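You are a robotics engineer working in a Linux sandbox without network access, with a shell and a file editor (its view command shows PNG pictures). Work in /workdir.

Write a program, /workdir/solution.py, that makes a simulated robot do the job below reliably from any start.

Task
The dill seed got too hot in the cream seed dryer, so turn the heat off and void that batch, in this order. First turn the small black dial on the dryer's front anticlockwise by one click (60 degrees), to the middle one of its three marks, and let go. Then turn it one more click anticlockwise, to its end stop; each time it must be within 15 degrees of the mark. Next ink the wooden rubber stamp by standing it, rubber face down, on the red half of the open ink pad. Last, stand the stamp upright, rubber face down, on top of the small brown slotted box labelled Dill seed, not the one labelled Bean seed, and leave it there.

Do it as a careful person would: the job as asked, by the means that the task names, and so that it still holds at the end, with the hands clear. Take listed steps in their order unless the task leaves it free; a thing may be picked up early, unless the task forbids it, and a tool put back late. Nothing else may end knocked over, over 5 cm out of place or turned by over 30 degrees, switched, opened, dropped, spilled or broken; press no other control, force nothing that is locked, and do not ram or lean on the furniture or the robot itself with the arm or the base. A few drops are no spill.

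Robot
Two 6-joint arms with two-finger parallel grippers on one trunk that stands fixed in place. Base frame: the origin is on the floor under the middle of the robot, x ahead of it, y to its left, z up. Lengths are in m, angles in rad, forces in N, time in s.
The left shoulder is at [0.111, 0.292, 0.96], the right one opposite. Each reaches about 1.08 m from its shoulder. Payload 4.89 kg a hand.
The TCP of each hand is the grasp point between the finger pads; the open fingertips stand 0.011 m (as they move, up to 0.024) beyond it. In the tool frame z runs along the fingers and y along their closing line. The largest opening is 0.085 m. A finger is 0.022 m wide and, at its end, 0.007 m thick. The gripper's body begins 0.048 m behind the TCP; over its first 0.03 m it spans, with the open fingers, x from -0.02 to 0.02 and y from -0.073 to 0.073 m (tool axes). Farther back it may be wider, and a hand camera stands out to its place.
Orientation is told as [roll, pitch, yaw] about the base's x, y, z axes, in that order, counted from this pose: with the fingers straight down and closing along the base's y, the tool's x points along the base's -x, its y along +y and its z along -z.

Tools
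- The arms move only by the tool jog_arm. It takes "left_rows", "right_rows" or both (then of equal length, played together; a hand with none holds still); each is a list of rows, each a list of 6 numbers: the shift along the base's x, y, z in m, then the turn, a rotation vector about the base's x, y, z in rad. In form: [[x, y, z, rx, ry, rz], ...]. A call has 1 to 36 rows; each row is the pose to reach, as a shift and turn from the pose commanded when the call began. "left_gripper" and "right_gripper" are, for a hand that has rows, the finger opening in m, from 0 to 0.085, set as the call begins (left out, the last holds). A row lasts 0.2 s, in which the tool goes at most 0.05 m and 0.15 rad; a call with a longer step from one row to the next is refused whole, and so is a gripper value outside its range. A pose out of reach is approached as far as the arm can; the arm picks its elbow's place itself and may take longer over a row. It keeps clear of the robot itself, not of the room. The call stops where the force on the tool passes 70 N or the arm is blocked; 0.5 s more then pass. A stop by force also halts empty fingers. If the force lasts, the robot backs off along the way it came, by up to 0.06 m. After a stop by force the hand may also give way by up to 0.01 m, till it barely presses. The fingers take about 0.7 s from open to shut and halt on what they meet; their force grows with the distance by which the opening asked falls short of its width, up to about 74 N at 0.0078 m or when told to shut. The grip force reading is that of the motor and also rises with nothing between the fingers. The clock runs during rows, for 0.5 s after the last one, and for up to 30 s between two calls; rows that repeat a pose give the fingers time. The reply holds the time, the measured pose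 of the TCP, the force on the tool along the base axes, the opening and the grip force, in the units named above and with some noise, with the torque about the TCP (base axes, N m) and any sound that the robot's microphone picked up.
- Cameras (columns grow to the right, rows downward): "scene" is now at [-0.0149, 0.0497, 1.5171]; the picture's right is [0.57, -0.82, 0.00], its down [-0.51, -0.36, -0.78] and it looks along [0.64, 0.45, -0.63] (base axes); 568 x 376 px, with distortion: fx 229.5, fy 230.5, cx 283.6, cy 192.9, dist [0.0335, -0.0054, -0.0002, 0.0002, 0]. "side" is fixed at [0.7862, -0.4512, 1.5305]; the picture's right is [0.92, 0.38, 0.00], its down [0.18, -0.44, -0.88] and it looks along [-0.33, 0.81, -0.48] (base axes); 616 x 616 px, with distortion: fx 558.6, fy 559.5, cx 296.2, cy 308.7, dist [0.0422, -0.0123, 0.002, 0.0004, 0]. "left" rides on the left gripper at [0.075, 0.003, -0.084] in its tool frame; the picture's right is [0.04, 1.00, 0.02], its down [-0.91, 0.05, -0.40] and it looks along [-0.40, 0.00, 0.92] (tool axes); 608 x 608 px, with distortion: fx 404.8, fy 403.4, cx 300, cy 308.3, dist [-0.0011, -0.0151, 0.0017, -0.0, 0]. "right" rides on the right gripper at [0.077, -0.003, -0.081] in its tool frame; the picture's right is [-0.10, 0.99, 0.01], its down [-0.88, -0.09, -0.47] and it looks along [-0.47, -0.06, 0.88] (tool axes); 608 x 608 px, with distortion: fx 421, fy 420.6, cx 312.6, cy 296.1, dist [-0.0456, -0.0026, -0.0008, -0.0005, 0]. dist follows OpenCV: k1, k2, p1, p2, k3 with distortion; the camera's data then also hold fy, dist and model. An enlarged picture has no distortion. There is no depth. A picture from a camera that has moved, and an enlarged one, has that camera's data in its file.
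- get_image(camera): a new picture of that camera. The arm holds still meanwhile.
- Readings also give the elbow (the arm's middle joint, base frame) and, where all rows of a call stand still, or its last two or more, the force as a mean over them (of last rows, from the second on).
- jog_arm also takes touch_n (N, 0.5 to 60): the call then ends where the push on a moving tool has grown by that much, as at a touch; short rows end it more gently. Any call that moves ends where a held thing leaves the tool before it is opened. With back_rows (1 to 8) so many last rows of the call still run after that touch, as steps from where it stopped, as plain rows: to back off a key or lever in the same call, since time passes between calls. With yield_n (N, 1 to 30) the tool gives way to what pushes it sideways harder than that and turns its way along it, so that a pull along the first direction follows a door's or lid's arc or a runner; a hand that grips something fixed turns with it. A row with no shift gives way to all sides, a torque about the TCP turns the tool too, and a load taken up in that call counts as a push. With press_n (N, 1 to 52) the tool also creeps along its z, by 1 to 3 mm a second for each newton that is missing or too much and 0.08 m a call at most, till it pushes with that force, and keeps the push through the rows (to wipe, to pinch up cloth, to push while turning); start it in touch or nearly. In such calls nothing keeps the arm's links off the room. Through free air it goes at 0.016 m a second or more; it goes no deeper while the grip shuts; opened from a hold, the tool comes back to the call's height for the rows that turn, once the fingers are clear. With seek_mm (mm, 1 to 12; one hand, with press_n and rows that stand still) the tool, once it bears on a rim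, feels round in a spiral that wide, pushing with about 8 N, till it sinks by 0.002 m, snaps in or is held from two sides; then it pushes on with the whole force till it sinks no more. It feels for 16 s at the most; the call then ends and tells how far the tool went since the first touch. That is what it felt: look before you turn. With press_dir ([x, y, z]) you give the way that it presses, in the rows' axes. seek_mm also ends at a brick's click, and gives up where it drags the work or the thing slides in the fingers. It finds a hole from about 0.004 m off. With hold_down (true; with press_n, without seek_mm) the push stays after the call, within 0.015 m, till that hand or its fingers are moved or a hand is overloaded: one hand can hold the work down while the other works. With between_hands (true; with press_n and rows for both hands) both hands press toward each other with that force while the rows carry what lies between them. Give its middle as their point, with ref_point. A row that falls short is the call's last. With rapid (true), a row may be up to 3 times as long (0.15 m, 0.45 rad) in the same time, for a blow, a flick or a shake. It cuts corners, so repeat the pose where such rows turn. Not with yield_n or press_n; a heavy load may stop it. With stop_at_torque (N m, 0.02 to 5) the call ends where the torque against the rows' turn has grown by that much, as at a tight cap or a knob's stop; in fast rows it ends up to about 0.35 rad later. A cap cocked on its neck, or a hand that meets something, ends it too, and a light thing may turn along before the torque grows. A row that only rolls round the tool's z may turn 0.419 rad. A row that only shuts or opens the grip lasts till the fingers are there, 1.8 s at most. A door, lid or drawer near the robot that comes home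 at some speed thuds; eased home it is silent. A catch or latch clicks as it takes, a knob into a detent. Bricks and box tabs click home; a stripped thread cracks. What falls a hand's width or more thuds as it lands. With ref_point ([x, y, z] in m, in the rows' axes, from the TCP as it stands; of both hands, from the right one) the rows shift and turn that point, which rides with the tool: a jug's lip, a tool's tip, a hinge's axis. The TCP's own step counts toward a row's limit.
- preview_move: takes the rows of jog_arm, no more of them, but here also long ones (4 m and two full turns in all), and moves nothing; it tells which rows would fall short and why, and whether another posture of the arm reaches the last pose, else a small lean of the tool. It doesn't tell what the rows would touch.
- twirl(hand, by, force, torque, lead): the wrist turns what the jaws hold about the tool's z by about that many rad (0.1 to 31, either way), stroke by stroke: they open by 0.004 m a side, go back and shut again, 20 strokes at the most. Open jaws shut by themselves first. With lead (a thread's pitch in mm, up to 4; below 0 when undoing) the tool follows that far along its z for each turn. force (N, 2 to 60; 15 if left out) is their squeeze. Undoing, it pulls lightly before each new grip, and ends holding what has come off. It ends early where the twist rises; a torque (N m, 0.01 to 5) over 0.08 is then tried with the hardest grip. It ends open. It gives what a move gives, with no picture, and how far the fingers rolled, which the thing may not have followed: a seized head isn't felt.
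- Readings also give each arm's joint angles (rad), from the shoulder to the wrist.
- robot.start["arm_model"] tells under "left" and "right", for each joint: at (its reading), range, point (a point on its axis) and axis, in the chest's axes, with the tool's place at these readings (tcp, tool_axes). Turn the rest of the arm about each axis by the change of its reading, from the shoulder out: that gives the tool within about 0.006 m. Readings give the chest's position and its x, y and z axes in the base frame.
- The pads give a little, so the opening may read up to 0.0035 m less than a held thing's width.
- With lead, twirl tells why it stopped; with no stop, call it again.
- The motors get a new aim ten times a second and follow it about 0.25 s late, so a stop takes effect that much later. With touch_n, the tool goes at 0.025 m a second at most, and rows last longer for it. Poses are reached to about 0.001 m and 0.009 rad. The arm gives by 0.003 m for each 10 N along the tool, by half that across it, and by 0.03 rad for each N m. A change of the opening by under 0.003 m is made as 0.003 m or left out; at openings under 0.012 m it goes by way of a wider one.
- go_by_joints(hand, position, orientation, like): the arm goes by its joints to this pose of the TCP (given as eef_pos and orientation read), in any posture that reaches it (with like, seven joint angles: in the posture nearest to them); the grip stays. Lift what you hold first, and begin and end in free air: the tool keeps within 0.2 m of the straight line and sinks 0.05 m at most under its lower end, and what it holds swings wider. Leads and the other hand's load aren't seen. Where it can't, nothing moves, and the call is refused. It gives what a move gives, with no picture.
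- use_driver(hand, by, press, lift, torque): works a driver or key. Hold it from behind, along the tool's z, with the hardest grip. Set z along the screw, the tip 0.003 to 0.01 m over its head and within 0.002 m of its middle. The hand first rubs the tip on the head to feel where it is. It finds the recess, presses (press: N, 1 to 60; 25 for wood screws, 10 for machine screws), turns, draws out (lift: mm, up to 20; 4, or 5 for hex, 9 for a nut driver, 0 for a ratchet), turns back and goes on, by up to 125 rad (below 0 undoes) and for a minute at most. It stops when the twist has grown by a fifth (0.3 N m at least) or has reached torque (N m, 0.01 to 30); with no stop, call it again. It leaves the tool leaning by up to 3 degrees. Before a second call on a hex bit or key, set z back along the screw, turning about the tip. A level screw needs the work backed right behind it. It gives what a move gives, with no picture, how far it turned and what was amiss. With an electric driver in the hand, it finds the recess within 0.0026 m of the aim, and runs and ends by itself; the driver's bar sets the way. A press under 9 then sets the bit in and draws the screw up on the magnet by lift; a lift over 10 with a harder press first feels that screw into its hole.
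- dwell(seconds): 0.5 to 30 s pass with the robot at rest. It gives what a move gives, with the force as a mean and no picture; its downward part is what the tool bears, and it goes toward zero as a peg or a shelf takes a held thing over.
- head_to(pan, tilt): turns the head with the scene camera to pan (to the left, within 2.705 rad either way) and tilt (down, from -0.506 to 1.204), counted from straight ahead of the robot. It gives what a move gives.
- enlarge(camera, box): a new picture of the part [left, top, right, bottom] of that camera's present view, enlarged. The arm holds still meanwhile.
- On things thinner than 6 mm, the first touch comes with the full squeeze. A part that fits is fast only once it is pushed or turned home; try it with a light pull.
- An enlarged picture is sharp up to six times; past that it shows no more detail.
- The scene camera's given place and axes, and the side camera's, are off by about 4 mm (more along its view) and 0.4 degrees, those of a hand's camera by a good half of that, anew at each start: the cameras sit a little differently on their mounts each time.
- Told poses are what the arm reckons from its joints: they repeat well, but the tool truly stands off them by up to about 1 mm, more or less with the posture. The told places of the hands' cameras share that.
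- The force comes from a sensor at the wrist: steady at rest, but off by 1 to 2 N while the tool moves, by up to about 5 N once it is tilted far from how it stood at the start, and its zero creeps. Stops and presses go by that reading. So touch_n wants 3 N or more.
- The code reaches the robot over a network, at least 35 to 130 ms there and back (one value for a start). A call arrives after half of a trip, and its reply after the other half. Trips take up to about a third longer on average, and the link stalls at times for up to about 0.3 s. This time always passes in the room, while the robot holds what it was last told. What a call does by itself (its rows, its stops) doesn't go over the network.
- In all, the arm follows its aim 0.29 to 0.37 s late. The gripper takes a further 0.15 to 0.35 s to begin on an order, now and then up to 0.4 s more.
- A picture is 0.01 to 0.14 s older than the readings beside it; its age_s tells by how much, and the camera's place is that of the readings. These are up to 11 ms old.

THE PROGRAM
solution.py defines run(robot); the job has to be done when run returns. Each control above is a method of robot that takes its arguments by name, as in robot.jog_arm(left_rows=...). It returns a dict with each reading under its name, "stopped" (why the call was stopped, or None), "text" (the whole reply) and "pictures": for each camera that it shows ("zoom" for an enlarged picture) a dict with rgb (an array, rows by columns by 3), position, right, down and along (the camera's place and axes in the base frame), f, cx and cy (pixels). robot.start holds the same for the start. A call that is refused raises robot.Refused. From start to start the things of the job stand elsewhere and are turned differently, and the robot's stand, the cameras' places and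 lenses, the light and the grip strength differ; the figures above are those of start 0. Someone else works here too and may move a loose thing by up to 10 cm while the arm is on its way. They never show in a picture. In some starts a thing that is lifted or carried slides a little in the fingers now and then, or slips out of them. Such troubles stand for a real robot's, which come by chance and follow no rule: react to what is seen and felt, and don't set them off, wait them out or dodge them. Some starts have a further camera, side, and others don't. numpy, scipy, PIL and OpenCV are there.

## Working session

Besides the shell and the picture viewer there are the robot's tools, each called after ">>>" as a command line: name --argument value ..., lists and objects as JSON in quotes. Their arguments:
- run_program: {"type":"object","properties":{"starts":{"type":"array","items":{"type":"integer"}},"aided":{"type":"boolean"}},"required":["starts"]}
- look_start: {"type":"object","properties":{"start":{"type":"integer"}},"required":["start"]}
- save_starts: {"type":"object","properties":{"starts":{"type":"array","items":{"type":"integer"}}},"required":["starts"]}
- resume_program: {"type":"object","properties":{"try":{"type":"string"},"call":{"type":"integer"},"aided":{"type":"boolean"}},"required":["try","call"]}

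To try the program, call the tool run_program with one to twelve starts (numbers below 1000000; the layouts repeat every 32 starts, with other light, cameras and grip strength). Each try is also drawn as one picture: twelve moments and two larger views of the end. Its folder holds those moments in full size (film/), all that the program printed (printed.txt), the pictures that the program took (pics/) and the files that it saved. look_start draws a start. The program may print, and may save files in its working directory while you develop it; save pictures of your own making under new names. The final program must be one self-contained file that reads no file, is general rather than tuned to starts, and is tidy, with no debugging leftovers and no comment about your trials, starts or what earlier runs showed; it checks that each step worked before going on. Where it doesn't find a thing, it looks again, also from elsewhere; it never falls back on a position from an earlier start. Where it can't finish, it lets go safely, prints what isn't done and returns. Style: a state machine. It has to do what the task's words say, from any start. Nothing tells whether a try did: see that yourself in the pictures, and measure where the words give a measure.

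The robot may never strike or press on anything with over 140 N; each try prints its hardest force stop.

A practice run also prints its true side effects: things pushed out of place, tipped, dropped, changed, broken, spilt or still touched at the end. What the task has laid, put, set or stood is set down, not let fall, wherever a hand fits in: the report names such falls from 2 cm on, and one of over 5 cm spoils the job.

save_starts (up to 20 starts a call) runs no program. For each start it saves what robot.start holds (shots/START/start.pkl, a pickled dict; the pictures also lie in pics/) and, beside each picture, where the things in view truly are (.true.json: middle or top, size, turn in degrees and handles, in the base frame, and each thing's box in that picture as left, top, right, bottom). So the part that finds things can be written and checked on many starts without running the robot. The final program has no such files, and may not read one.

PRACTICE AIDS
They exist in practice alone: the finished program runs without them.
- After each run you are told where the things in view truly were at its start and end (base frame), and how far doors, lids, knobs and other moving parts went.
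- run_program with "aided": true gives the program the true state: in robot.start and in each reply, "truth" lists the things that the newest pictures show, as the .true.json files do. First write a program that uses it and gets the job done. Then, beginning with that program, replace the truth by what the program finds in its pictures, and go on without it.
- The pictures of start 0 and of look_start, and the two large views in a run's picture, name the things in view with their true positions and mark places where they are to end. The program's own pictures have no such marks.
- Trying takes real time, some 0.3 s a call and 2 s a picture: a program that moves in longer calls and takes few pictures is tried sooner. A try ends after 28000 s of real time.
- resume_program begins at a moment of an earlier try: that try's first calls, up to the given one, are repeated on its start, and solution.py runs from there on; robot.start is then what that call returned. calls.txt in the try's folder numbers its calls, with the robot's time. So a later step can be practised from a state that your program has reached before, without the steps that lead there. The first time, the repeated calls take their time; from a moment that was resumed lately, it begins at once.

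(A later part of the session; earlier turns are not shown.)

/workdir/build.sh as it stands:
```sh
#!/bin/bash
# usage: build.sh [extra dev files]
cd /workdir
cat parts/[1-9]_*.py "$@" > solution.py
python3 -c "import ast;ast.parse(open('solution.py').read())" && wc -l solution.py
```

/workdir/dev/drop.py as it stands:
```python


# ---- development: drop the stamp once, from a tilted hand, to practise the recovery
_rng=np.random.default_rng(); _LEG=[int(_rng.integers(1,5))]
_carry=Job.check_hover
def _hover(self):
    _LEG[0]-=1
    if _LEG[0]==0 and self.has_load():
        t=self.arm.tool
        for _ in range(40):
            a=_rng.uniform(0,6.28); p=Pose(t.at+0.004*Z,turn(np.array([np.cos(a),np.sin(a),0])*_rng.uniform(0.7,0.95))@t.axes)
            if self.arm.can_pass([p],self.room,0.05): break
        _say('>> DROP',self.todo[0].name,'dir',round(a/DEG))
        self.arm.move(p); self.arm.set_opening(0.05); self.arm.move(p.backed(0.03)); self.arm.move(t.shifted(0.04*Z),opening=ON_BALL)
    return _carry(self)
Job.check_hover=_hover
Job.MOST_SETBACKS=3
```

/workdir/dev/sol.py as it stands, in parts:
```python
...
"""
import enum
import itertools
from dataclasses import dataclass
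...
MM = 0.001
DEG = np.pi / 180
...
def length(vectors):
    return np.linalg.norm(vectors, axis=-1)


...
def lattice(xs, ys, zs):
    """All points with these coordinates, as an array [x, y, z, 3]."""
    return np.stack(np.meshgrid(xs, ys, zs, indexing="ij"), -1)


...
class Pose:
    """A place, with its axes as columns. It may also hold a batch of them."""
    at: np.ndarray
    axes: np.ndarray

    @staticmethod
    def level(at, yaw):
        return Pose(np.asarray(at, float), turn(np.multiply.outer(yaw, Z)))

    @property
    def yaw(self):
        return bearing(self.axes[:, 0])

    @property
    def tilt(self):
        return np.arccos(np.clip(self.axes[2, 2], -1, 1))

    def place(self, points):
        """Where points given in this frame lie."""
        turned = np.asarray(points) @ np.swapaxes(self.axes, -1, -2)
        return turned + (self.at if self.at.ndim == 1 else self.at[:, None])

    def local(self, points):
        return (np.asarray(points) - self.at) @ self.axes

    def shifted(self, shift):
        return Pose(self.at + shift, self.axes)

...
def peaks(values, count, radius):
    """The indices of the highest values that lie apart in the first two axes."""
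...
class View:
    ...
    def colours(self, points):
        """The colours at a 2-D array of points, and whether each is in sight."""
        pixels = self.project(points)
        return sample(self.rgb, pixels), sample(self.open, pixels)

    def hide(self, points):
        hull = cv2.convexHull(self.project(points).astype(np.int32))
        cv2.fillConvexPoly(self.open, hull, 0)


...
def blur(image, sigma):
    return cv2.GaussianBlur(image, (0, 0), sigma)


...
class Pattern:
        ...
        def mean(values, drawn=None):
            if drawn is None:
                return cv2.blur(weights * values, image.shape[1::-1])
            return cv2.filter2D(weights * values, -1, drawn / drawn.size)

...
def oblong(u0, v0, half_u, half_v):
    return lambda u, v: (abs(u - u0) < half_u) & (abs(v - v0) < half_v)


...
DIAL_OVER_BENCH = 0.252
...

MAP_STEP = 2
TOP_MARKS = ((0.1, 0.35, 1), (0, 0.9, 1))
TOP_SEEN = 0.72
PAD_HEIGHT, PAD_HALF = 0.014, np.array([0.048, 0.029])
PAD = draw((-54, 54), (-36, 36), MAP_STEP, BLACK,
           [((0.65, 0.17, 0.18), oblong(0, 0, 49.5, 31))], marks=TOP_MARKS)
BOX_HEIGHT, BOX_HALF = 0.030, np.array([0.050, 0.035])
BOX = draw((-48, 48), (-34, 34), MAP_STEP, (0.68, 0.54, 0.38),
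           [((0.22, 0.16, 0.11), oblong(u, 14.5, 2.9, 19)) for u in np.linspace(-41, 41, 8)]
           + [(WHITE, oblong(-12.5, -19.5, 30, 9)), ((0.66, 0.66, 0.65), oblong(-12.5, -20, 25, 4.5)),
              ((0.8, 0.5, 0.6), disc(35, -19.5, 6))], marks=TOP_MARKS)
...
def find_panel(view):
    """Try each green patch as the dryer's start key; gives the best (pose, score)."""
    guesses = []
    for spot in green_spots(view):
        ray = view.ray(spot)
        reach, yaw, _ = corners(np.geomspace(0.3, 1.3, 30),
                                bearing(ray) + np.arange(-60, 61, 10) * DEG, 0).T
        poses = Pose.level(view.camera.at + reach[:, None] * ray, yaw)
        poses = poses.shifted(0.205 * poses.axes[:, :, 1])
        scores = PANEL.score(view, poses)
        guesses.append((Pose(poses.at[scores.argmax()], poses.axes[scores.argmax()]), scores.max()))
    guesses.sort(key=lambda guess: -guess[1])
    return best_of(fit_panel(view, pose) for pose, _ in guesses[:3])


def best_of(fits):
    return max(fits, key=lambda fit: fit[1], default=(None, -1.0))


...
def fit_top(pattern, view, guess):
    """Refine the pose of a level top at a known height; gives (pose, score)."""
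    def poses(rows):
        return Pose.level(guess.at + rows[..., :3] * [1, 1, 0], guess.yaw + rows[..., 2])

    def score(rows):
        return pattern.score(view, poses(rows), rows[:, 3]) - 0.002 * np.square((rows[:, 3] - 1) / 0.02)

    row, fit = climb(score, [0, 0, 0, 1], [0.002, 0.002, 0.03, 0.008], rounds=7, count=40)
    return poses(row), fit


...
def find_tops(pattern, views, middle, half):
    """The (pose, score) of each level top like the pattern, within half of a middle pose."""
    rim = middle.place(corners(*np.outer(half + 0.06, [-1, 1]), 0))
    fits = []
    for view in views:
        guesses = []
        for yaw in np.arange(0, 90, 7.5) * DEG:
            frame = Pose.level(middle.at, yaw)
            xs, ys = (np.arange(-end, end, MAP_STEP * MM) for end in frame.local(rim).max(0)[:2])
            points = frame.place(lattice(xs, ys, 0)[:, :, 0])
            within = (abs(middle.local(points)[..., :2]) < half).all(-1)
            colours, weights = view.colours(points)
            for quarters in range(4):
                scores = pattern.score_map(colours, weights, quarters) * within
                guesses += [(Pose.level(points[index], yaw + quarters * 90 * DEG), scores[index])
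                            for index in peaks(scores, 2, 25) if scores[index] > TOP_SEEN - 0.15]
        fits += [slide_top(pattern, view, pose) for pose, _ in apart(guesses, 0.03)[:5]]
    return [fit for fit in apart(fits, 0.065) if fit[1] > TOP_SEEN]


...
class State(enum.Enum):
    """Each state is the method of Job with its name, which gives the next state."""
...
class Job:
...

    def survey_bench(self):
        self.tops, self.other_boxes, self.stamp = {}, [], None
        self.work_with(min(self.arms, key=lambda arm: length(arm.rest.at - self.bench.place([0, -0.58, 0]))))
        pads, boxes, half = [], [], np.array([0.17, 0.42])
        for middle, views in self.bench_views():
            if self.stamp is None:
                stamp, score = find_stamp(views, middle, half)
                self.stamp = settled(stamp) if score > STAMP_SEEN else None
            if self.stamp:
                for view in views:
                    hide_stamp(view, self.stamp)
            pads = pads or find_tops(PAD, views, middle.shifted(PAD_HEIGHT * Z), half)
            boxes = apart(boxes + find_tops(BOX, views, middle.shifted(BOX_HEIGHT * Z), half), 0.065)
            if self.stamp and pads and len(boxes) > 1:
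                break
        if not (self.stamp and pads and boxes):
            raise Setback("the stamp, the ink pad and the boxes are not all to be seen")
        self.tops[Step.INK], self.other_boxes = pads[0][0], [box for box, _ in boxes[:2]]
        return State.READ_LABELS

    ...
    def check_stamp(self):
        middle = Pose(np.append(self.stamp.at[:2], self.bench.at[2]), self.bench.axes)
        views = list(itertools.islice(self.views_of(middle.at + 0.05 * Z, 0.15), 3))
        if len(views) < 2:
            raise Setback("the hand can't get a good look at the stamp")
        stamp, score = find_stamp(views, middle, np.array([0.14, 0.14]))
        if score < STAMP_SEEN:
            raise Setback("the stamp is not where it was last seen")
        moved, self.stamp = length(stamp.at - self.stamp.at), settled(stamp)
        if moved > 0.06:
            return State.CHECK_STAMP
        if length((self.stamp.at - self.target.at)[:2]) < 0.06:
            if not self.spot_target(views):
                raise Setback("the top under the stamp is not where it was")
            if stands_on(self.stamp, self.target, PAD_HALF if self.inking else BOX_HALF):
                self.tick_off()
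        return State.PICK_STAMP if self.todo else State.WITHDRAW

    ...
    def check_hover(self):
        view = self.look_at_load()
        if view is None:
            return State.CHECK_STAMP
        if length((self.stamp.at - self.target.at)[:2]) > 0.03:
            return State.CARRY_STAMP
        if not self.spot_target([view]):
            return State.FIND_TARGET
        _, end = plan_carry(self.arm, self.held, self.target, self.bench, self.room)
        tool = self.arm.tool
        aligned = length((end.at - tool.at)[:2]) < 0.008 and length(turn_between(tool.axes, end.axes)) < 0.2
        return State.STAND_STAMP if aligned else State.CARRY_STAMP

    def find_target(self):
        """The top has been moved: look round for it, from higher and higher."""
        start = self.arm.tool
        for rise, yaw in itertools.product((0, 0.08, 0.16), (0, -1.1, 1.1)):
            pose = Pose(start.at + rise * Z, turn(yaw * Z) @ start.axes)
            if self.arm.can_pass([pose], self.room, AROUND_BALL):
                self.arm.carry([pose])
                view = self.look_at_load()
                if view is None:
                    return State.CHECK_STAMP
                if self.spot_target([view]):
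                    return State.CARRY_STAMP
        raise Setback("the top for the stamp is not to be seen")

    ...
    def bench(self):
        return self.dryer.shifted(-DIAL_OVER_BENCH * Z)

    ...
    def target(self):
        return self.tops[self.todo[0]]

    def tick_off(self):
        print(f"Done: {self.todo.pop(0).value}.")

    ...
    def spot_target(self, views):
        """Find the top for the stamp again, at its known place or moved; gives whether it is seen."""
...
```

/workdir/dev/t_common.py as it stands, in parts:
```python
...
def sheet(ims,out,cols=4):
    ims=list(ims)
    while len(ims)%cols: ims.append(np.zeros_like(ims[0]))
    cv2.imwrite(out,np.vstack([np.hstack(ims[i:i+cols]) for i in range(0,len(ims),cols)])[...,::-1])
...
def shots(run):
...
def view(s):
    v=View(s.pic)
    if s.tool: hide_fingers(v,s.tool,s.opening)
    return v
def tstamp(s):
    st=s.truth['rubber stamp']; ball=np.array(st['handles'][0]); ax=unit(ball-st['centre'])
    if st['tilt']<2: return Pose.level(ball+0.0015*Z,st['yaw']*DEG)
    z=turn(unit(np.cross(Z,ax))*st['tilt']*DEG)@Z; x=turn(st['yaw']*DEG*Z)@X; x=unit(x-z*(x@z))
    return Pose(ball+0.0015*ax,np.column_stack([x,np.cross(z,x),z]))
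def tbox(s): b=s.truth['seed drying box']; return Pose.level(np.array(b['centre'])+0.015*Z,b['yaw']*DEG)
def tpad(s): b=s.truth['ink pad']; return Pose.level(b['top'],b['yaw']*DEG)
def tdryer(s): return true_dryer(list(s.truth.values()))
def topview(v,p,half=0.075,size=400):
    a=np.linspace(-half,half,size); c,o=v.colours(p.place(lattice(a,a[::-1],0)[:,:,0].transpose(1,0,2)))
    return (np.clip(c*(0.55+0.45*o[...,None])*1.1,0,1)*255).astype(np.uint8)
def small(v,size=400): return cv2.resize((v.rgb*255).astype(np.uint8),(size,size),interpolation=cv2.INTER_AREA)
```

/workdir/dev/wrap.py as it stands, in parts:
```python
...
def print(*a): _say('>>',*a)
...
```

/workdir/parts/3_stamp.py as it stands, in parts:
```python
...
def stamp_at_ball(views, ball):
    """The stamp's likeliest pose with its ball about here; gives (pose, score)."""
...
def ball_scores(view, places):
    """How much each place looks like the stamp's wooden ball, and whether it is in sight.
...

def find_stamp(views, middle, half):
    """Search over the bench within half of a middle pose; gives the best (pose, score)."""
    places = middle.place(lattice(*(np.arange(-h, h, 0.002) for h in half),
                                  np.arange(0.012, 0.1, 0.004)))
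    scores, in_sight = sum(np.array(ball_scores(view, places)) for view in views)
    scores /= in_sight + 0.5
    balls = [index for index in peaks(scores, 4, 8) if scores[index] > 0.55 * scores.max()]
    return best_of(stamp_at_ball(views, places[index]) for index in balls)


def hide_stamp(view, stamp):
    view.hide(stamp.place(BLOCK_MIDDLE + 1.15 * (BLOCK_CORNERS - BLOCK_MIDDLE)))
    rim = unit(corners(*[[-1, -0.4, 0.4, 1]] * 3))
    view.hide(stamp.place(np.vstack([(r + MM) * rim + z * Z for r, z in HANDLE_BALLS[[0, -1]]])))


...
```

```bash
cd /workdir && python3 - <<'E'
import re
p='parts/3_stamp.py'; s=open(p).read()
old=s[s.index('def find_stamp'):s.index('def hide_stamp')]
new='''def find_stamp(views, middle, half):
    """Search two or more views of the bench within half of a middle pose; gives (pose, score)."""
    places = middle.place(lattice(*(np.arange(-h, h, 0.002) for h in half),
                                  np.arange(0.012, 0.1, 0.004)))
    each, in_sight = np.swapaxes([ball_scores(view, places) for view in views], 0, 1)
    scores = np.sort(each, 0)[-2] + each.sum(0) / (in_sight.sum(0) + 1)
    balls = [index for index in peaks(scores, 6, 8) if scores[index] > 0.6 * scores.max()]
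    return best_of(stamp_at_ball(views, places[index]) for index in balls)


'''
open(p,'w').write(s.replace(old,new))
E
cat > dev/t4.py <<'E'
from t_common import *
runs=sorted(glob.glob('/workdir/runs/00[5-7]_*'))[int(sys.argv[1])::2]
for run in runs:
    S=shots(run); ss=[s for s in S.values() if s.state=='survey_bench' and not s.zoom][:3]
    if 'rubber stamp' not in ss[-1].truth: continue
    views=[view(s) for s in ss]; bench=tdryer(ss[-1]).shifted(-DIAL_OVER_BENCH*Z); middle=bench@Pose.level([-0.04,-0.52,0],0); half=np.array([0.17,0.42])
    t=tstamp(ss[-1])
    places = middle.place(lattice(*(np.arange(-h, h, 0.002) for h in half),np.arange(0.012, 0.1, 0.004)))
    each, in_sight = np.swapaxes([ball_scores(view, places) for view in views], 0, 1)
    scores = np.sort(each, 0)[-2] + each.sum(0) / (in_sight.sum(0) + 1)
    out=[]
    for ix in peaks(scores,4,8):
        p,sc=stamp_at_ball(views,places[ix])
        out.append(f"{'T' if length(p.at-t.at)<0.01 else 'n' if length(p.at-t.at)<0.05 else 'f'} {scores[ix]:.2f}/{sc:.2f}")
    print(run[-11:],' | '.join(out),flush=True)
E
cd dev && (OMP_NUM_THREADS=1 python3 t4.py 0 > /tmp/o0 2>&1 & sleep 1; OMP_NUM_THREADS=1 python3 t4.py 1 > /tmp/o1 2>&1; wait; cat /tmp/o0 /tmp/o1)
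```

```text
/005_start0 T 0.78/0.50 | f 0.57/0.32 | f 0.55/0.24 | f 0.50/0.31
/005_start5 T 0.74/0.47 | f 0.61/0.32 | n 0.57/0.23 | f 0.54/0.33
006_start11 T 1.18/0.63 | f 0.73/0.28 | f 0.56/0.32 | f 0.51/0.40
006_start35 T 0.74/0.50 | f 0.61/0.30 | f 0.60/0.21 | f 0.57/0.31
006_start39 T 0.74/0.50 | f 0.60/0.28 | f 0.57/0.33 | f 0.52/0.43
006_start41 T 0.95/0.53 | f 0.81/0.40 | f 0.60/0.36 | f 0.57/0.27
006_start44 T 0.95/0.54 | f 0.60/0.27 | f 0.55/0.32 | f 0.53/0.35
006_start46 T 0.88/0.53 | f 0.56/0.27 | f 0.52/0.33 | f 0.52/0.37
007_start10 T 1.02/0.58 | f 0.58/0.32 | f 0.57/0.40 | f 0.55/0.29
007_start17 T 1.04/0.56 | f 0.53/0.32 | f 0.50/0.30 | f 0.50/0.42
007_start19 T 0.90/0.49 | f 0.56/0.30 | f 0.50/0.27 | f 0.48/0.34
007_start44 T 0.93/0.53 | f 0.57/0.25 | f 0.55/0.32 | f 0.54/0.35
/005_start4 T 1.00/0.59 | f 0.59/0.31 | f 0.54/0.31 | f 0.53/0.32
/006_start1 T 1.16/0.61 | f 0.64/0.30 | f 0.57/0.27 | f 0.55/0.32
006_start34 T 0.90/0.55 | n 0.61/0.23 | f 0.57/0.33 | f 0.55/0.37
006_start38 T 1.07/0.58 | n 0.59/0.24 | f 0.58/0.26 | f 0.52/0.32
006_start40 T 1.13/0.64 | n 0.67/0.25 | f 0.57/0.27 | f 0.52/0.30
006_start42 T 0.96/0.57 | f 0.57/0.29 | f 0.56/0.30 | f 0.53/0.29
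006_start45 T 1.10/0.53 | f 0.58/0.28 | f 0.56/0.21 | f 0.54/0.41
/007_start1 T 1.18/0.62 | f 0.67/0.29 | f 0.59/0.33 | f 0.56/0.29
007_start15 T 0.81/0.53 | f 0.62/0.33 | f 0.62/0.29 | n 0.57/0.23
007_start18 T 1.18/0.56 | f 0.53/0.29 | f 0.52/0.34 | f 0.51/0.24
007_start38 T 1.12/0.59 | f 0.58/0.26 | f 0.56/0.32 | n 0.54/0.21
```

```bash
cd /workdir && grep -n "def find_stamp" -A9 parts/3_stamp.py && cat > dev/t5.py <<'E'
from t_common import *
import copy
runs=sorted(glob.glob('/workdir/runs/00[67]_*'))[int(sys.argv[1])::2]
def soft(v,at,mm):
    w=copy.copy(v)
    if mm: w.rgb=blur(v.rgb,mm*MM*v.focal[0]/length(at-v.camera.at))
    return w
for run in runs:
    S=shots(run); ss=[s for s in S.values() if s.state=='check_hover' and 'rubber stamp' in s.now]
    sv=[s for s in S.values() if s.state=='survey_bench'][1]
    bench=tdryer(sv).shifted(-DIAL_OVER_BENCH*Z)
    out=[]
    for pat,tf in((PAD,tpad),(BOX,tbox)):
        c=[s for s in ss if length((tstamp(s).at-tf(s).at)[:2])<0.015]
        if not c: continue
        s=c[0]; v=view(s); hide_stamp(v,tstamp(s)); t=tf(s); o=[]
        for mm in(0,0.7,1.3):
            w=soft(v,t.at,mm)
            p,sc=best_of(fit_top(pat,w,Pose.level(t.at,t.yaw+a)) for a in(0,np.pi))
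            rng=np.random.default_rng(1); fs=[]
            for _ in range(40):
                a=rng.uniform(0,6.28); g=Pose.level(p.at+rng.uniform(0.018,0.06)*np.array([np.cos(a),np.sin(a),0]),p.yaw+rng.normal()*0.1)
                q,f=fit_top(pat,w,g)
                if length(q.at-p.at)>0.015: fs.append(f)
            o.append(f'{sc:.2f}/{max(fs):.2f}')
        out.append(f"vis {v.colours(p.place(pat.points)[None])[1].mean():.2f} "+' '.join(o))
    print(run[-11:],' | '.join(out),flush=True); del S
E
cd dev && (OMP_NUM_THREADS=1 python3 t5.py 0 > /tmp/o0 2>&1 & sleep 1; OMP_NUM_THREADS=1 python3 t5.py 1 > /tmp/o1 2>&1; wait; cat /tmp/o0 /tmp/o1)
```

```text
192:def find_stamp(views, middle, half):
193-    """Search two or more views of the bench within half of a middle pose; gives (pose, score)."""
194-    places = middle.place(lattice(*(np.arange(-h, h, 0.002) for h in half),
195-                                  np.arange(0.012, 0.1, 0.004)))
196-    each, in_sight = np.swapaxes([ball_scores(view, places) for view in views], 0, 1)
197-    scores = np.sort(each, 0)[-2] + each.sum(0) / (in_sight.sum(0) + 1)
198-    balls = [index for index in peaks(scores, 6, 8) if scores[index] > 0.6 * scores.max()]
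199-    return best_of(stamp_at_ball(views, places[index]) for index in balls)
200-
201-
/006_start1 vis 0.45 0.79/0.58 0.79/0.58 0.77/0.57
006_start34 vis 0.44 0.81/0.36 0.79/0.37 0.80/0.35 | vis 0.45 0.78/0.59 0.81/0.60 0.84/0.60
006_start38 vis 0.41 0.74/0.33 0.74/0.34 0.75/0.34 | vis 0.49 0.84/0.67 0.86/0.68 0.86/0.67
006_start40 vis 0.39 0.73/0.38 0.77/0.39 0.81/0.39 | vis 0.38 0.84/0.55 0.86/0.62 0.86/0.61
006_start42 vis 0.54 0.81/0.36 0.81/0.36 0.84/0.36 | vis 0.39 0.76/0.58 0.81/0.62 0.84/0.61
006_start45 vis 0.45 0.81/0.36 0.82/0.43 0.84/0.40 | vis 0.40 0.85/0.68 0.85/0.69 0.83/0.67
/007_start1 vis 0.45 0.43/0.28 0.42/0.33 0.40/0.27
007_start15 vis 0.50 0.83/0.43 0.82/0.45 0.83/0.44 | vis 0.36 0.67/0.53 0.77/0.58 0.81/0.60
007_start18 vis 0.49 0.75/0.23 0.79/0.21 0.82/0.25 | vis 0.43 0.85/0.67 0.86/0.67 0.85/0.66
007_start38 vis 0.40 0.72/0.33 0.73/0.33 0.76/0.33 | vis 0.42 0.83/0.66 0.85/0.66 0.85/0.66
006_start11 vis 0.44 0.79/0.34 0.81/0.33 0.84/0.34 | vis 0.36 0.80/0.57 0.83/0.58 0.85/0.57
006_start35 vis 0.45 0.73/0.46 0.73/0.46 0.74/0.46 | vis 0.38 0.77/0.55 0.81/0.57 0.83/0.58
006_start39 vis 0.43 0.80/0.39 0.79/0.31 0.80/0.41 | vis 0.37 0.69/0.52 0.77/0.55 0.82/0.57
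006_start41 vis 0.38 0.69/0.44 0.77/0.46 0.82/0.47
006_start44 vis 0.50 0.81/0.38 0.81/0.31 0.83/0.31 | vis 0.37 0.85/0.65 0.86/0.64 0.85/0.65
006_start46 vis 0.52 0.81/0.38 0.79/0.40 0.80/0.31 | vis 0.52 0.68/0.52 0.74/0.55 0.76/0.55
007_start10 vis 0.54 0.83/0.38 0.82/0.38 0.84/0.40 | vis 0.37 0.76/0.50 0.82/0.56 0.84/0.56
007_start17 vis 0.49 0.81/0.47 0.78/0.47 0.79/0.50 | vis 0.37 0.59/0.39 0.64/0.41 0.65/0.35
007_start19 vis 0.47 0.76/0.28 0.77/0.30 0.79/0.29 | vis 0.38 0.81/0.63 0.84/0.64 0.85/0.63
007_start44 vis 0.50 0.83/0.39 0.82/0.35 0.83/0.32 | vis 0.39 0.85/0.65 0.86/0.65 0.85/0.63
```

```bash
cd /workdir && cat > dev/t3.py <<'E'
from t_common import *
ims=[]
for run,i in(('007_start1',78),('007_start17',76)):
    S=shots(run); s=S[i]; v=view(s); hide_stamp(v,tstamp(s)); t=tbox(s)
    p,sc=best_of(fit_top(BOX,v,Pose.level(t.at,t.yaw+a)) for a in(0,np.pi)); print(sc,(p.at-t.at)*1000)
    pat=np.zeros((400,400,3),np.uint8); im=cv2.resize((BOX.image.transpose(1,0,2)[::-1]*255).astype(np.uint8),None,fx=400/75,fy=400/75,interpolation=cv2.INTER_NEAREST)
    h,w=im.shape[:2]; pat[200-h//2:200-h//2+h,200-w//2:200-w//2+w]=im
    ims+=[small(v),topview(v,p),pat]; del S
sheet(ims,'/tmp/a.png',3)
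E
cd dev && OMP_NUM_THREADS=1 python3 t3.py
```

```text
0.42545843875422845 [ 1.8 -0.9  0. ]
0.5944408692580148 [0.5 0.3 0. ]
```

View /tmp/a.png

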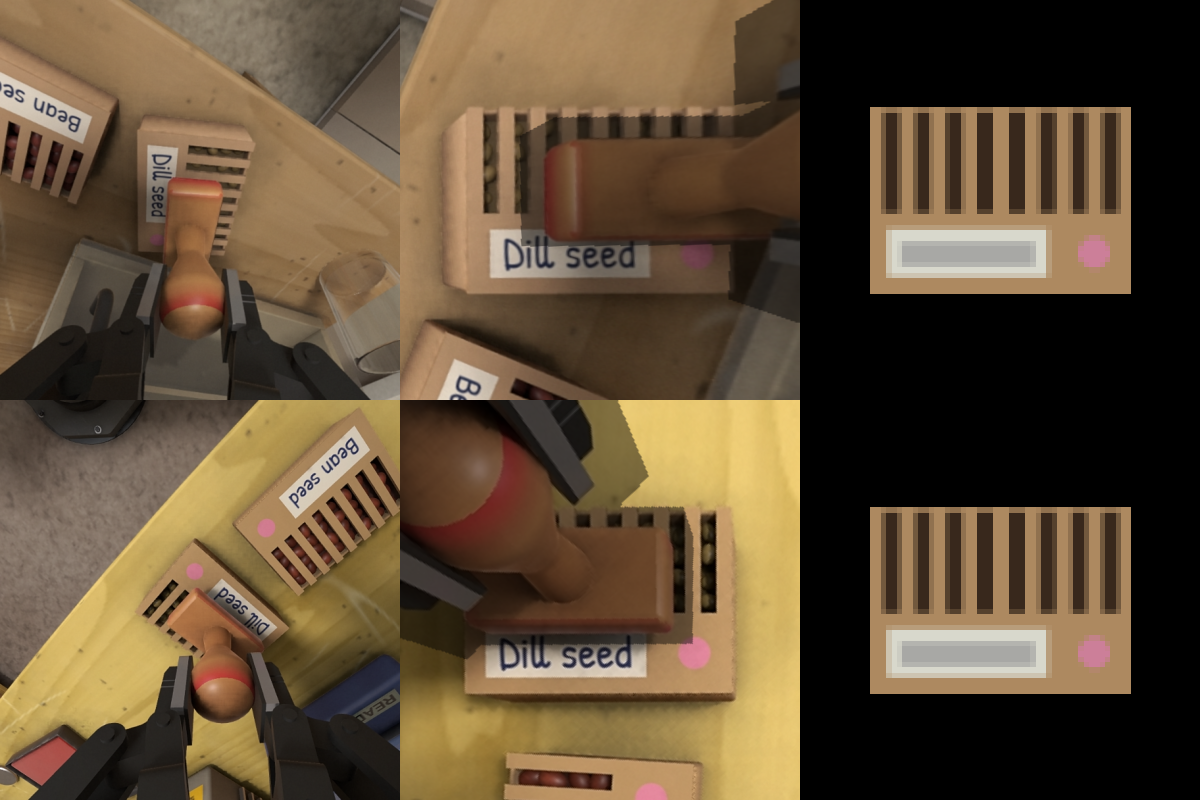

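```bash
cd /workdir && python3 - <<'E'
def sub(p,a,b):
    s=open(p).read(); assert s.count(a)==1,(p,a,s.count(a)); open(p,'w').write(s.replace(a,b))
sub('parts/1_geometry.py','import enum\n','import copy\nimport enum\n')
V='parts/2_vision.py'
sub(V,'''    def hide(self, points):''','''    def softened(self, place, width):
        """The same view, blurred by this width at a place."""
        view = copy.copy(self)
        view.rgb = blur(self.rgb, width * self.focal[0] / length(place - self.camera.at))
        return view

    def hide(self, points):''')
sub(V,'((0.66, 0.66, 0.65), oblong(-12.5, -20, 25, 4.5))','((0.58, 0.58, 0.58), oblong(-12.5, -20.5, 25, 4.5))')
sub(V,'MAP_STEP = 2\n','MAP_STEP, MAP_BLUR = 2, 1.2 * MM\n')
sub(V,'''    """Refine the pose of a level top at a known height; gives (pose, score)."""
''','''    """Refine the pose of a level top at a known height; gives (pose, score)."""
    view = view.softened(guess.at, MAP_BLUR)

''')
sub(V,'''        guesses = []
        for yaw in np.arange(0, 90, 7.5) * DEG:''','''        guesses, soft = [], view.softened(middle.at, MAP_BLUR)
        for yaw in np.arange(0, 90, 7.5) * DEG:''')
sub(V,'colours, weights = view.colours(points)\n            for quarters','colours, weights = soft.colours(points)\n            for quarters')
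J='parts/6_job.py'
s=open(J).read()
sub(J,s[s.index('        if length((self.stamp.at - self.target.at)[:2]) > 0.03:'):s.index('    def find_target')],'''        if self.way_to_go < 0.03 and not self.spot_target([view]):
            return State.FIND_TARGET
        return State.STAND_STAMP if self.way_to_go < 0.015 else State.CARRY_STAMP

''')
sub(J,'''                if self.spot_target([view]):
                    return State.CARRY_STAMP''','''                if self.spot_target([view]):
                    return State.STAND_STAMP if self.way_to_go < 0.03 else State.CARRY_STAMP''')
sub(J,'if length((self.stamp.at - self.target.at)[:2]) < 0.06:','if self.way_to_go < 0.06:')
sub(J,'''    def tick_off(self):''','''    @property
    def way_to_go(self):
        return length((self.stamp.at - self.target.at)[:2])

    def tick_off(self):''')
E
cat > dev/t5.py <<'E'
from t_common import *
import sol
sol.TOP_SEEN=0.6
runs=sorted(glob.glob('/workdir/runs/00[67]_*'))[int(sys.argv[1])::2]
for run in runs:
    S=shots(run); ss=[s for s in S.values() if s.state=='check_hover' and 'rubber stamp' in s.now]
    sv=[s for s in S.values() if s.state=='survey_bench'][:3]
    bench=tdryer(sv[0]).shifted(-DIAL_OVER_BENCH*Z); middle=bench@Pose.level([-0.04,-0.52,0],0); half=np.array([0.17,0.42])
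    out=[]
    for pat,tf,h in((PAD,tpad,PAD_HEIGHT),(BOX,tbox,BOX_HEIGHT)):
        out.append('survey '+' '.join(f'{f:.2f}' for p,f in find_tops(pat,[view(s) for s in sv],middle.shifted(h*Z),half)))
        c=[s for s in ss if length((tstamp(s).at-tf(s).at)[:2])<0.015]
        if not c: continue
        s=c[0]; v=view(s); hide_stamp(v,tstamp(s)); t=tf(s)
        p,sc=best_of(fit_top(pat,v,Pose.level(t.at,t.yaw+a)) for a in(0,np.pi))
        out.append(f'hover {sc:.2f} '+' '.join(f'{f:.2f}@{length(q.at-t.at)*1000:.0f}' for q,f in find_tops(pat,[v],t,np.array([.12,.12]))))
    print(run[-11:],' | '.join(out),flush=True); del S
E
cd dev && (OMP_NUM_THREADS=1 python3 t5.py 0 > /tmp/o0 2>&1 & sleep 1; OMP_NUM_THREADS=1 python3 t5.py 1 > /tmp/o1 2>&1; wait; cat /tmp/o0 /tmp/o1)
```

```text
/006_start1 survey  | survey 0.95 0.94 0.61 | hover 0.77 0.90@120 0.77@3
006_start34 survey  | hover 0.79 0.80@5 | survey 0.95 0.94 0.61 0.60 | hover 0.84 0.89@103 0.84@5 0.60@101
006_start38 survey  | hover 0.75 0.76@2 | survey 0.95 0.94 0.62 | hover 0.87 0.87@2 0.71@141
006_start40 survey  | hover 0.80 0.80@2 0.64@104 | survey 0.94 0.94 0.62 | hover 0.86 0.86@4
006_start42 survey  | hover 0.84 0.84@1 | survey 0.95 0.94 0.60 | hover 0.85 0.93@150 0.85@1
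006_start45 survey  | hover 0.84 0.84@1 | survey 0.95 0.94 | hover 0.83 0.89@144 0.83@1
/007_start1 survey 0.91 | survey 0.96 0.95 0.61 0.61 | hover 0.43 0.83@119
007_start15 survey 0.88 | hover 0.82 0.82@4 | survey 0.95 0.95 0.64 0.60 | hover 0.83 0.93@120 0.83@4
007_start18 survey 0.88 | hover 0.81 0.80@2 | survey 0.95 0.95 0.64 0.61 | hover 0.85 0.90@142 0.85@2
007_start38 survey 0.90 | hover 0.76 0.77@3 | survey 0.96 0.95 0.63 0.62 | hover 0.85 0.87@143 0.85@2
006_start11 survey  | hover 0.83 0.83@2 | survey 0.95 0.94 0.61 | hover 0.85 0.86@133 0.85@3 0.61@117
006_start35 survey  | hover 0.73 0.74@2 | survey 0.94 0.92 | hover 0.84 0.90@119 0.83@1
006_start39 survey 0.78 | hover 0.79 0.79@6 | survey 0.94 0.94 | hover 0.83 0.93@144 0.83@4
006_start41 survey  | survey 0.95 0.94 | hover 0.82 0.82@1 0.65@117
006_start44 survey  | hover 0.82 0.82@1 | survey 0.94 0.94 0.61 0.60 | hover 0.85 0.96@130 0.85@2
006_start46 survey 0.83 | hover 0.80 0.80@4 | survey 0.94 0.93 0.61 | hover 0.75 0.75@5 0.61@130
007_start10 survey 0.91 | hover 0.84 0.84@4 | survey 0.96 0.95 0.64 0.62 | hover 0.85 0.91@144 0.85@3
007_start17 survey 0.91 | hover 0.79 0.79@2 | survey 0.96 0.96 0.62 | hover 0.72 0.95@110 0.72@1
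007_start19 survey 0.91 | hover 0.79 0.79@1 | survey 0.95 0.95 0.61 | hover 0.85 0.90@137 0.85@1
007_start44 survey 0.89 | hover 0.83 0.83@1 | survey 0.95 0.95 0.64 0.61 0.60 | hover 0.85 0.96@130 0.85@2
```

```bash
cd /workdir && cat > dev/t3.py <<'E'
from t_common import *
ims=[]
for run in('006_start44','007_start44'):
    S=shots(run); sv=[s for s in S.values() if s.state=='survey_bench'][:3]
    t=tpad(sv[-1]); bench=tdryer(sv[0]).shifted(-DIAL_OVER_BENCH*Z)
    print(run,[(s.i,s.zoom) for s in sv],bench.local(t.at)*1000,[round(float(fit_top(PAD,view(s),t)[1]),2) for s in sv])
    ims+=[small(view(s)) for s in sv]; del S
sheet(ims,'/tmp/a.png',3)
E
cd dev && OMP_NUM_THREADS=1 python3 t3.py
```

```text
006_start44 [(46, False), (47, True), (48, True)] [ -76.1 -756.6   14. ] [0.0, 0.0, 0.0]
007_start44 [(29, False), (31, False), (33, False)] [ -76.1 -756.6   14. ] [0.0, 0.82, 0.89]
```

View /tmp/a.png

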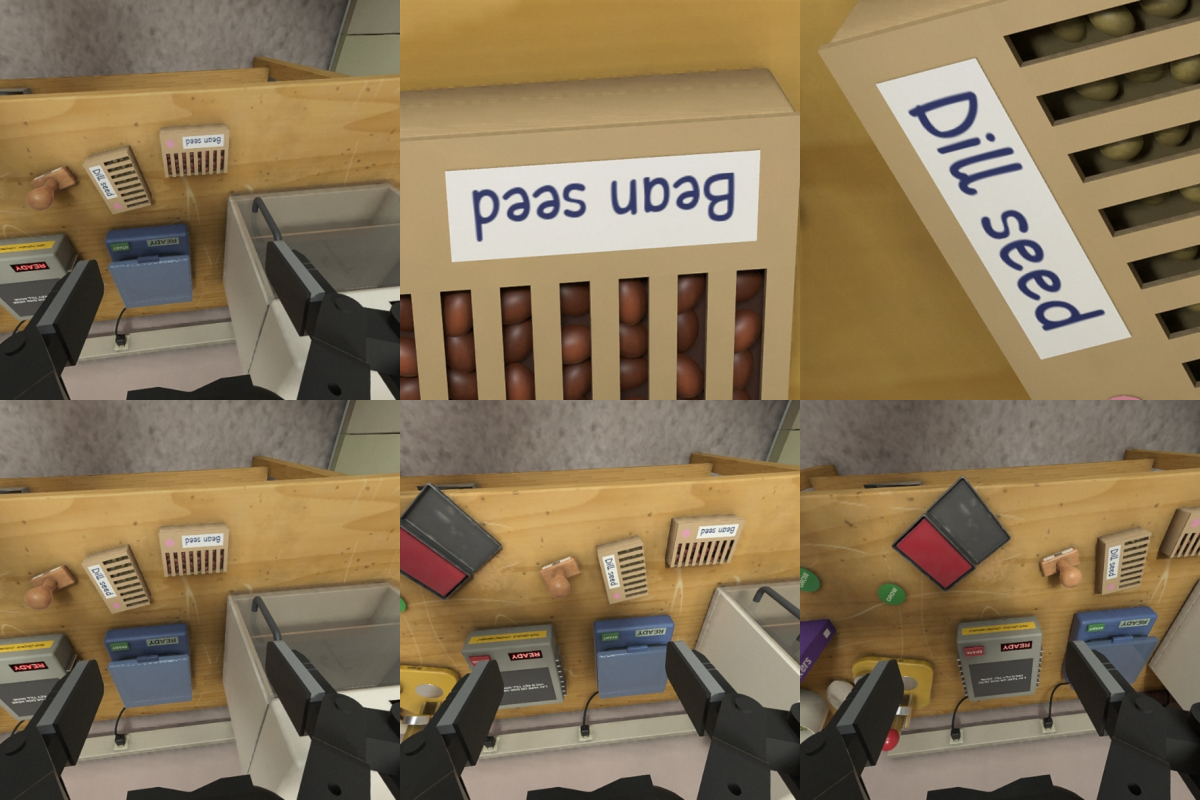

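```bash
cd /workdir && ./build.sh dev/wrap.py dev/drop.py
```

```text
1451 solution.py
```

>>> run_program --starts '[49,47,32,36,37,48]' --aided true

```text
start 49: the program ran to its end; ended at 449 s after 153 calls; force stops 0; side effects: stamp tipped; picture: runs/008_start49/film.png
truly, at the start (base frame, m): seed dryer heat dial middle [0.388, 0.773, 1.105], turned to 60.0 degrees (shut -60.0, open 60.0); rubber stamp middle [0.662, 0.263, 0.892], turned 115.0 degrees; ink pad top [0.8, 0.178, 0.867], turned -60.0 degrees; seed drying box middle [0.608, 0.392, 0.868], turned -137.0 degrees; seed dryer start key middle [0.523, 0.618, 1.105], slid to -0.0 (shut 0.0, open 0.003)
truly, at the end (base frame, m): seed dryer heat dial middle [0.388, 0.773, 1.105], turned to -60.0 degrees (shut -60.0, open 60.0); rubber stamp middle [0.698, 0.426, 0.876], turned -92.0 degrees; ink pad top [0.8, 0.178, 0.867], turned -60.0 degrees; seed drying box middle [0.608, 0.392, 0.868], turned -137.0 degrees; seed dryer start key middle [0.523, 0.618, 1.105], slid to -0.0 (shut 0.0, open 0.003); flashlight middle [0.433, 0.635, 0.958], turned 39.0 degrees; seed dryer door middle [0.468, 0.7, 0.966], turned to 0.0 degrees (shut 0.0, open 100.0); seed dryer middle [0.571, 0.788, 0.996], turned -51.0 degrees
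truly, parts that move: seed dryer heat dial turns from -60 (shut) to 60 (open) degrees: 60 at the start, -60 to 60 on the way, -60 at the end; seed dryer start key slides from 0 (shut) to 3 (open) mm: -0 at the start, -0 to -0 on the way, -0 at the end; seed dryer door turns from 0 (shut) to 100 (open) degrees: 0 at the start, 0 to 0 on the way, 0 at the end; disc polisher start key slides from 0 (shut) to 3 (open) mm: -0 at the start, -0 to -0 on the way, -0 at the end; disc polisher lid turns from 0 (shut) to 95 (open) degrees: -0 at the start, -0 to -0 on the way, -0 at the end; tape eraser erase key slides from 0 (shut) to 3 (open) mm: -0 at the start, -0 to -0 on the way, -0 at the end; badge press arm turns from 0 (shut) to 32 (open) degrees: -0 at the start, -0 to -0 on the way, -0 at the end
DROP VOID dir 225
The stamp has left the fingers.
Setback in PICK_STAMP: there is no free way to take the stamp and stand it
Setback in PICK_STAMP: there is no free way to take the stamp and stand it
Setback in PICK_STAMP: there is no free way to take the stamp and stand it
Setback in PICK_STAMP: there is no free way to take the stamp and stand it
Not done: stand the stamp on the Dill seed box cpu 250

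start 47: the program ran to its end; ended at 513 s after 163 calls; force stops 0; side effects: stamp tipped; picture: runs/008_start47/film.png
truly, at the start (base frame, m): seed dryer heat dial middle [0.837, 0.319, 1.108], turned to 60.0 degrees (shut -60.0, open 60.0); rubber stamp middle [0.676, -0.247, 0.895], turned 100.0 degrees; ink pad top [0.683, -0.401, 0.87], turned 58.0 degrees; seed drying box middle [0.714, -0.118, 0.871], turned -107.0 degrees
truly, at the end (base frame, m): seed dryer heat dial middle [0.837, 0.319, 1.108], turned to -59.7 degrees (shut -60.0, open 60.0); rubber stamp middle [0.714, -0.429, 0.878], turned 67.0 degrees; ink pad top [0.682, -0.401, 0.87], turned 58.0 degrees; seed drying box middle [0.714, -0.118, 0.871], turned -107.0 degrees
truly, parts that move: seed dryer heat dial turns from -60 (shut) to 60 (open) degrees: 60 at the start, -59.7 to 60 on the way, -59.7 at the end; seed dryer start key slides from 0 (shut) to 3 (open) mm: -0 at the start, -0 to -0 on the way, -0 at the end; seed dryer door turns from 0 (shut) to 100 (open) degrees: 0 at the start, 0 to 0 on the way, 0 at the end; disc polisher start key slides from 0 (shut) to 3 (open) mm: -0 at the start, -0 to -0 on the way, -0 at the end; disc polisher lid turns from 0 (shut) to 95 (open) degrees: -0 at the start, -0 to -0 on the way, -0 at the end; tape eraser erase key slides from 0 (shut) to 3 (open) mm: -0 at the start, -0 to -0 on the way, -0 at the end; badge press arm turns from 0 (shut) to 32 (open) degrees: -0 at the start, -0 to -0 on the way, -0 at the end
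Setback in FIND_TARGET: the top for the stamp is not to be seen
DROP INK dir 318
The stamp has left the fingers.
Setback in PICK_STAMP: there is no free way to take the stamp and stand it
Setback in PICK_STAMP: there is no free way to take the stamp and stand it
Setback in PICK_STAMP: there is no free way to take the stamp and stand it
Not done: ink the stamp on the pad; stand the stamp on the Dill seed box cpu 262

start 32: the program ran to its end; ended at 477 s after 163 calls; force stops 0; side effects: stamp tipped; stamp on the floor; stamp was dropped, not set down; picture: runs/008_start32/film.png
truly, at the start (base frame, m): seed dryer heat dial middle [0.318, 0.793, 1.112], turned to 60.0 degrees (shut -60.0, open 60.0); rubber stamp middle [0.62, 0.302, 0.899], turned -43.0 degrees; ink pad top [0.745, 0.149, 0.874], turned -39.0 degrees; seed drying box middle [0.631, 0.423, 0.875], turned 79.0 degrees; seed dryer start key middle [0.46, 0.646, 1.112], slid to -0.0 (shut 0.0, open 0.003)
truly, at the end (base frame, m): seed dryer heat dial middle [0.317, 0.793, 1.112], turned to -59.6 degrees (shut -60.0, open 60.0); rubber stamp middle [0.697, 0.016, 0.015], turned 60.0 degrees; ink pad top [0.746, 0.149, 0.874], turned -39.0 degrees; seed drying box middle [0.631, 0.423, 0.875], turned 79.0 degrees; seed dryer start key middle [0.46, 0.646, 1.112], slid to -0.0 (shut 0.0, open 0.003); seed dryer door middle [0.401, 0.724, 0.972], turned to 0.0 degrees (shut 0.0, open 100.0); seed dryer middle [0.499, 0.818, 1.002], turned -47.0 degrees; seed drying box middle [0.481, 0.502, 0.875], turned -47.0 degrees
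truly, parts that move: seed dryer heat dial turns from -60 (shut) to 60 (open) degrees: 60 at the start, -59.6 to 60 on the way, -59.6 at the end; seed dryer start key slides from 0 (shut) to 3 (open) mm: -0 at the start, -0 to -0 on the way, -0 at the end; seed dryer door turns from 0 (shut) to 100 (open) degrees: 0 at the start, 0 to 0 on the way, 0 at the end; disc polisher start key slides from 0 (shut) to 3 (open) mm: -0 at the start, -0 to -0 on the way, -0 at the end; disc polisher lid turns from 0 (shut) to 95 (open) degrees: -0 at the start, -0 to -0 on the way, -0 at the end; tape eraser erase key slides from 0 (shut) to 3 (open) mm: -0 at the start, -0 to -0 on the way, -0 at the end; badge press arm turns from 0 (shut) to 32 (open) degrees: -0 at the start, -0 to -0 on the way, -0 at the end
DROP INK dir 175
The stamp has left the fingers.
Setback in CHECK_STAMP: the stamp is not where it was last seen
Setback in CHECK_STAMP: the stamp is not where it was last seen
Setback in CHECK_STAMP: the stamp is not where it was last seen
Setback in CHECK_STAMP: the stamp is not where it was last seen
Not done: ink the stamp on the pad; stand the stamp on the Dill seed box cpu 274

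start 36: the program ran to its end; ended at 280 s after 111 calls; force stops 0; side effects: none; picture: runs/008_start36/film.png
truly, at the start (base frame, m): seed dryer heat dial middle [0.734, 0.42, 1.11], turned to 60.0 degrees (shut -60.0, open 60.0); rubber stamp middle [0.667, -0.235, 0.897], turned -85.0 degrees; ink pad top [0.821, -0.31, 0.872], turned 99.0 degrees; seed drying box middle [0.716, -0.079, 0.873], turned -108.0 degrees
truly, at the end (base frame, m): seed dryer heat dial middle [0.734, 0.42, 1.11], turned to -60.0 degrees (shut -60.0, open 60.0); rubber stamp middle [0.713, -0.081, 0.927], turned -108.0 degrees; ink pad top [0.821, -0.311, 0.872], turned 99.0 degrees; seed drying box middle [0.716, -0.079, 0.873], turned -108.0 degrees
truly, parts that move: seed dryer heat dial turns from -60 (shut) to 60 (open) degrees: 60 at the start, -60 to 60 on the way, -60 at the end; seed dryer start key slides from 0 (shut) to 3 (open) mm: -0 at the start, -0 to -0 on the way, -0 at the end; seed dryer door turns from 0 (shut) to 100 (open) degrees: 0 at the start, 0 to 0 on the way, 0 at the end; disc polisher start key slides from 0 (shut) to 3 (open) mm: -0 at the start, -0 to -0 on the way, -0 at the end; disc polisher lid turns from 0 (shut) to 95 (open) degrees: -0 at the start, -0 to -0 on the way, -0 at the end; tape eraser erase key slides from 0 (shut) to 3 (open) mm: -0 at the start, -0 to -0 on the way, -0 at the end; badge press arm turns from 0 (shut) to 32 (open) degrees: -0 at the start, -0 to -0 on the way, -0 at the end
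DROP VOID dir 7
The stamp has left the fingers.
The job is done. cpu 95

start 37: the program ran to its end; ended at 414 s after 143 calls; force stops 0; side effects: stamp tipped; stamp on the floor; stamp was dropped, not set down; picture: runs/008_start37/film.png
truly, at the start (base frame, m): seed dryer heat dial middle [0.824, -0.187, 1.102], turned to 60.0 degrees (shut -60.0, open 60.0); rubber stamp middle [0.425, -0.582, 0.889], turned 71.0 degrees; ink pad top [0.328, -0.716, 0.864], turned -41.0 degrees; seed drying box middle [0.492, -0.469, 0.865], turned 153.0 degrees; seed dryer start key middle [0.693, -0.344, 1.102], slid to -0.0 (shut 0.0, open 0.003)
truly, at the end (base frame, m): seed dryer heat dial middle [0.824, -0.187, 1.102], turned to -59.9 degrees (shut -60.0, open 60.0); rubber stamp middle [0.354, -0.397, 0.006], turned 96.0 degrees; ink pad top [0.328, -0.717, 0.864], turned -41.0 degrees; seed drying box middle [0.492, -0.469, 0.865], turned 153.0 degrees; seed dryer start key middle [0.693, -0.344, 1.102], slid to -0.0 (shut 0.0, open 0.003)
truly, parts that move: seed dryer heat dial turns from -60 (shut) to 60 (open) degrees: 60 at the start, -59.9 to 60 on the way, -59.9 at the end; seed dryer start key slides from 0 (shut) to 3 (open) mm: -0 at the start, -0 to -0 on the way, -0 at the end; seed dryer door turns from 0 (shut) to 100 (open) degrees: 0 at the start, 0 to 0 on the way, 0 at the end; disc polisher start key slides from 0 (shut) to 3 (open) mm: -0 at the start, -0 to -0 on the way, -0 at the end; disc polisher lid turns from 0 (shut) to 95 (open) degrees: -0 at the start, -0 to -0 on the way, -0 at the end; tape eraser erase key slides from 0 (shut) to 3 (open) mm: -0 at the start, -0 to -0 on the way, -0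 at the end; badge press arm turns from 0 (shut) to 32 (open) degrees: -0 at the start, -0 to -0 on the way, -0 at the end
DROP INK dir 34
The stamp has left the fingers.
Setback in CHECK_STAMP: the stamp is not where it was last seen
Setback in CHECK_STAMP: the stamp is not where it was last seen
Setback in CHECK_STAMP: the stamp is not where it was last seen
Setback in CHECK_STAMP: the stamp is not where it was last seen
Not done: ink the stamp on the pad; stand the stamp on the Dill seed box cpu 245

start 48: the program ran to its end; ended at 32 s after 18 calls; force stops 0; side effects: none; picture: runs/008_start48/film.png
truly, at the start (base frame, m): seed dryer heat dial middle [0.252, 0.777, 1.108], turned to 60.0 degrees (shut -60.0, open 60.0); rubber stamp middle [0.631, 0.35, 0.895], turned 35.0 degrees; ink pad top [0.677, 0.177, 0.87], turned 41.0 degrees; seed drying box middle [0.546, 0.41, 0.871], turned -73.0 degrees; seed dryer start key middle [0.395, 0.63, 1.108], slid to -0.0 (shut 0.0, open 0.003); seed dryer door middle [0.336, 0.708, 0.968], turned to 0.0 degrees (shut 0.0, open 100.0); seed dryer middle [0.434, 0.802, 0.998], turned -47.0 degrees
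truly, at the end (base frame, m): seed dryer heat dial middle [0.252, 0.777, 1.108], turned to 60.0 degrees (shut -60.0, open 60.0); rubber stamp middle [0.631, 0.35, 0.895], turned 35.0 degrees; ink pad top [0.677, 0.177, 0.87], turned 41.0 degrees; seed drying box middle [0.546, 0.41, 0.871], turned -73.0 degrees; seed dryer start key middle [0.395, 0.63, 1.108], slid to -0.0 (shut 0.0, open 0.003); seed dryer door middle [0.336, 0.708, 0.968], turned to 0.0 degrees (shut 0.0, open 100.0); seed dryer middle [0.434, 0.802, 0.998], turned -47.0 degrees; seed drying box middle [0.416, 0.486, 0.871], turned -47.0 degrees
truly, parts that move: seed dryer heat dial turns from -60 (shut) to 60 (open) degrees: 60 at the start, 60 to 60 on the way, 60 at the end; seed dryer start key slides from 0 (shut) to 3 (open) mm: -0 at the start, -0 to -0 on the way, -0 at the end; seed dryer door turns from 0 (shut) to 100 (open) degrees: 0 at the start, 0 to 0 on the way, 0 at the end
The dryer is nowhere to be seen.
Not done: turn the dial to its middle mark; turn the dial to its end stop; ink the stamp on the pad; stand the stamp on the Dill seed box cpu 8
```

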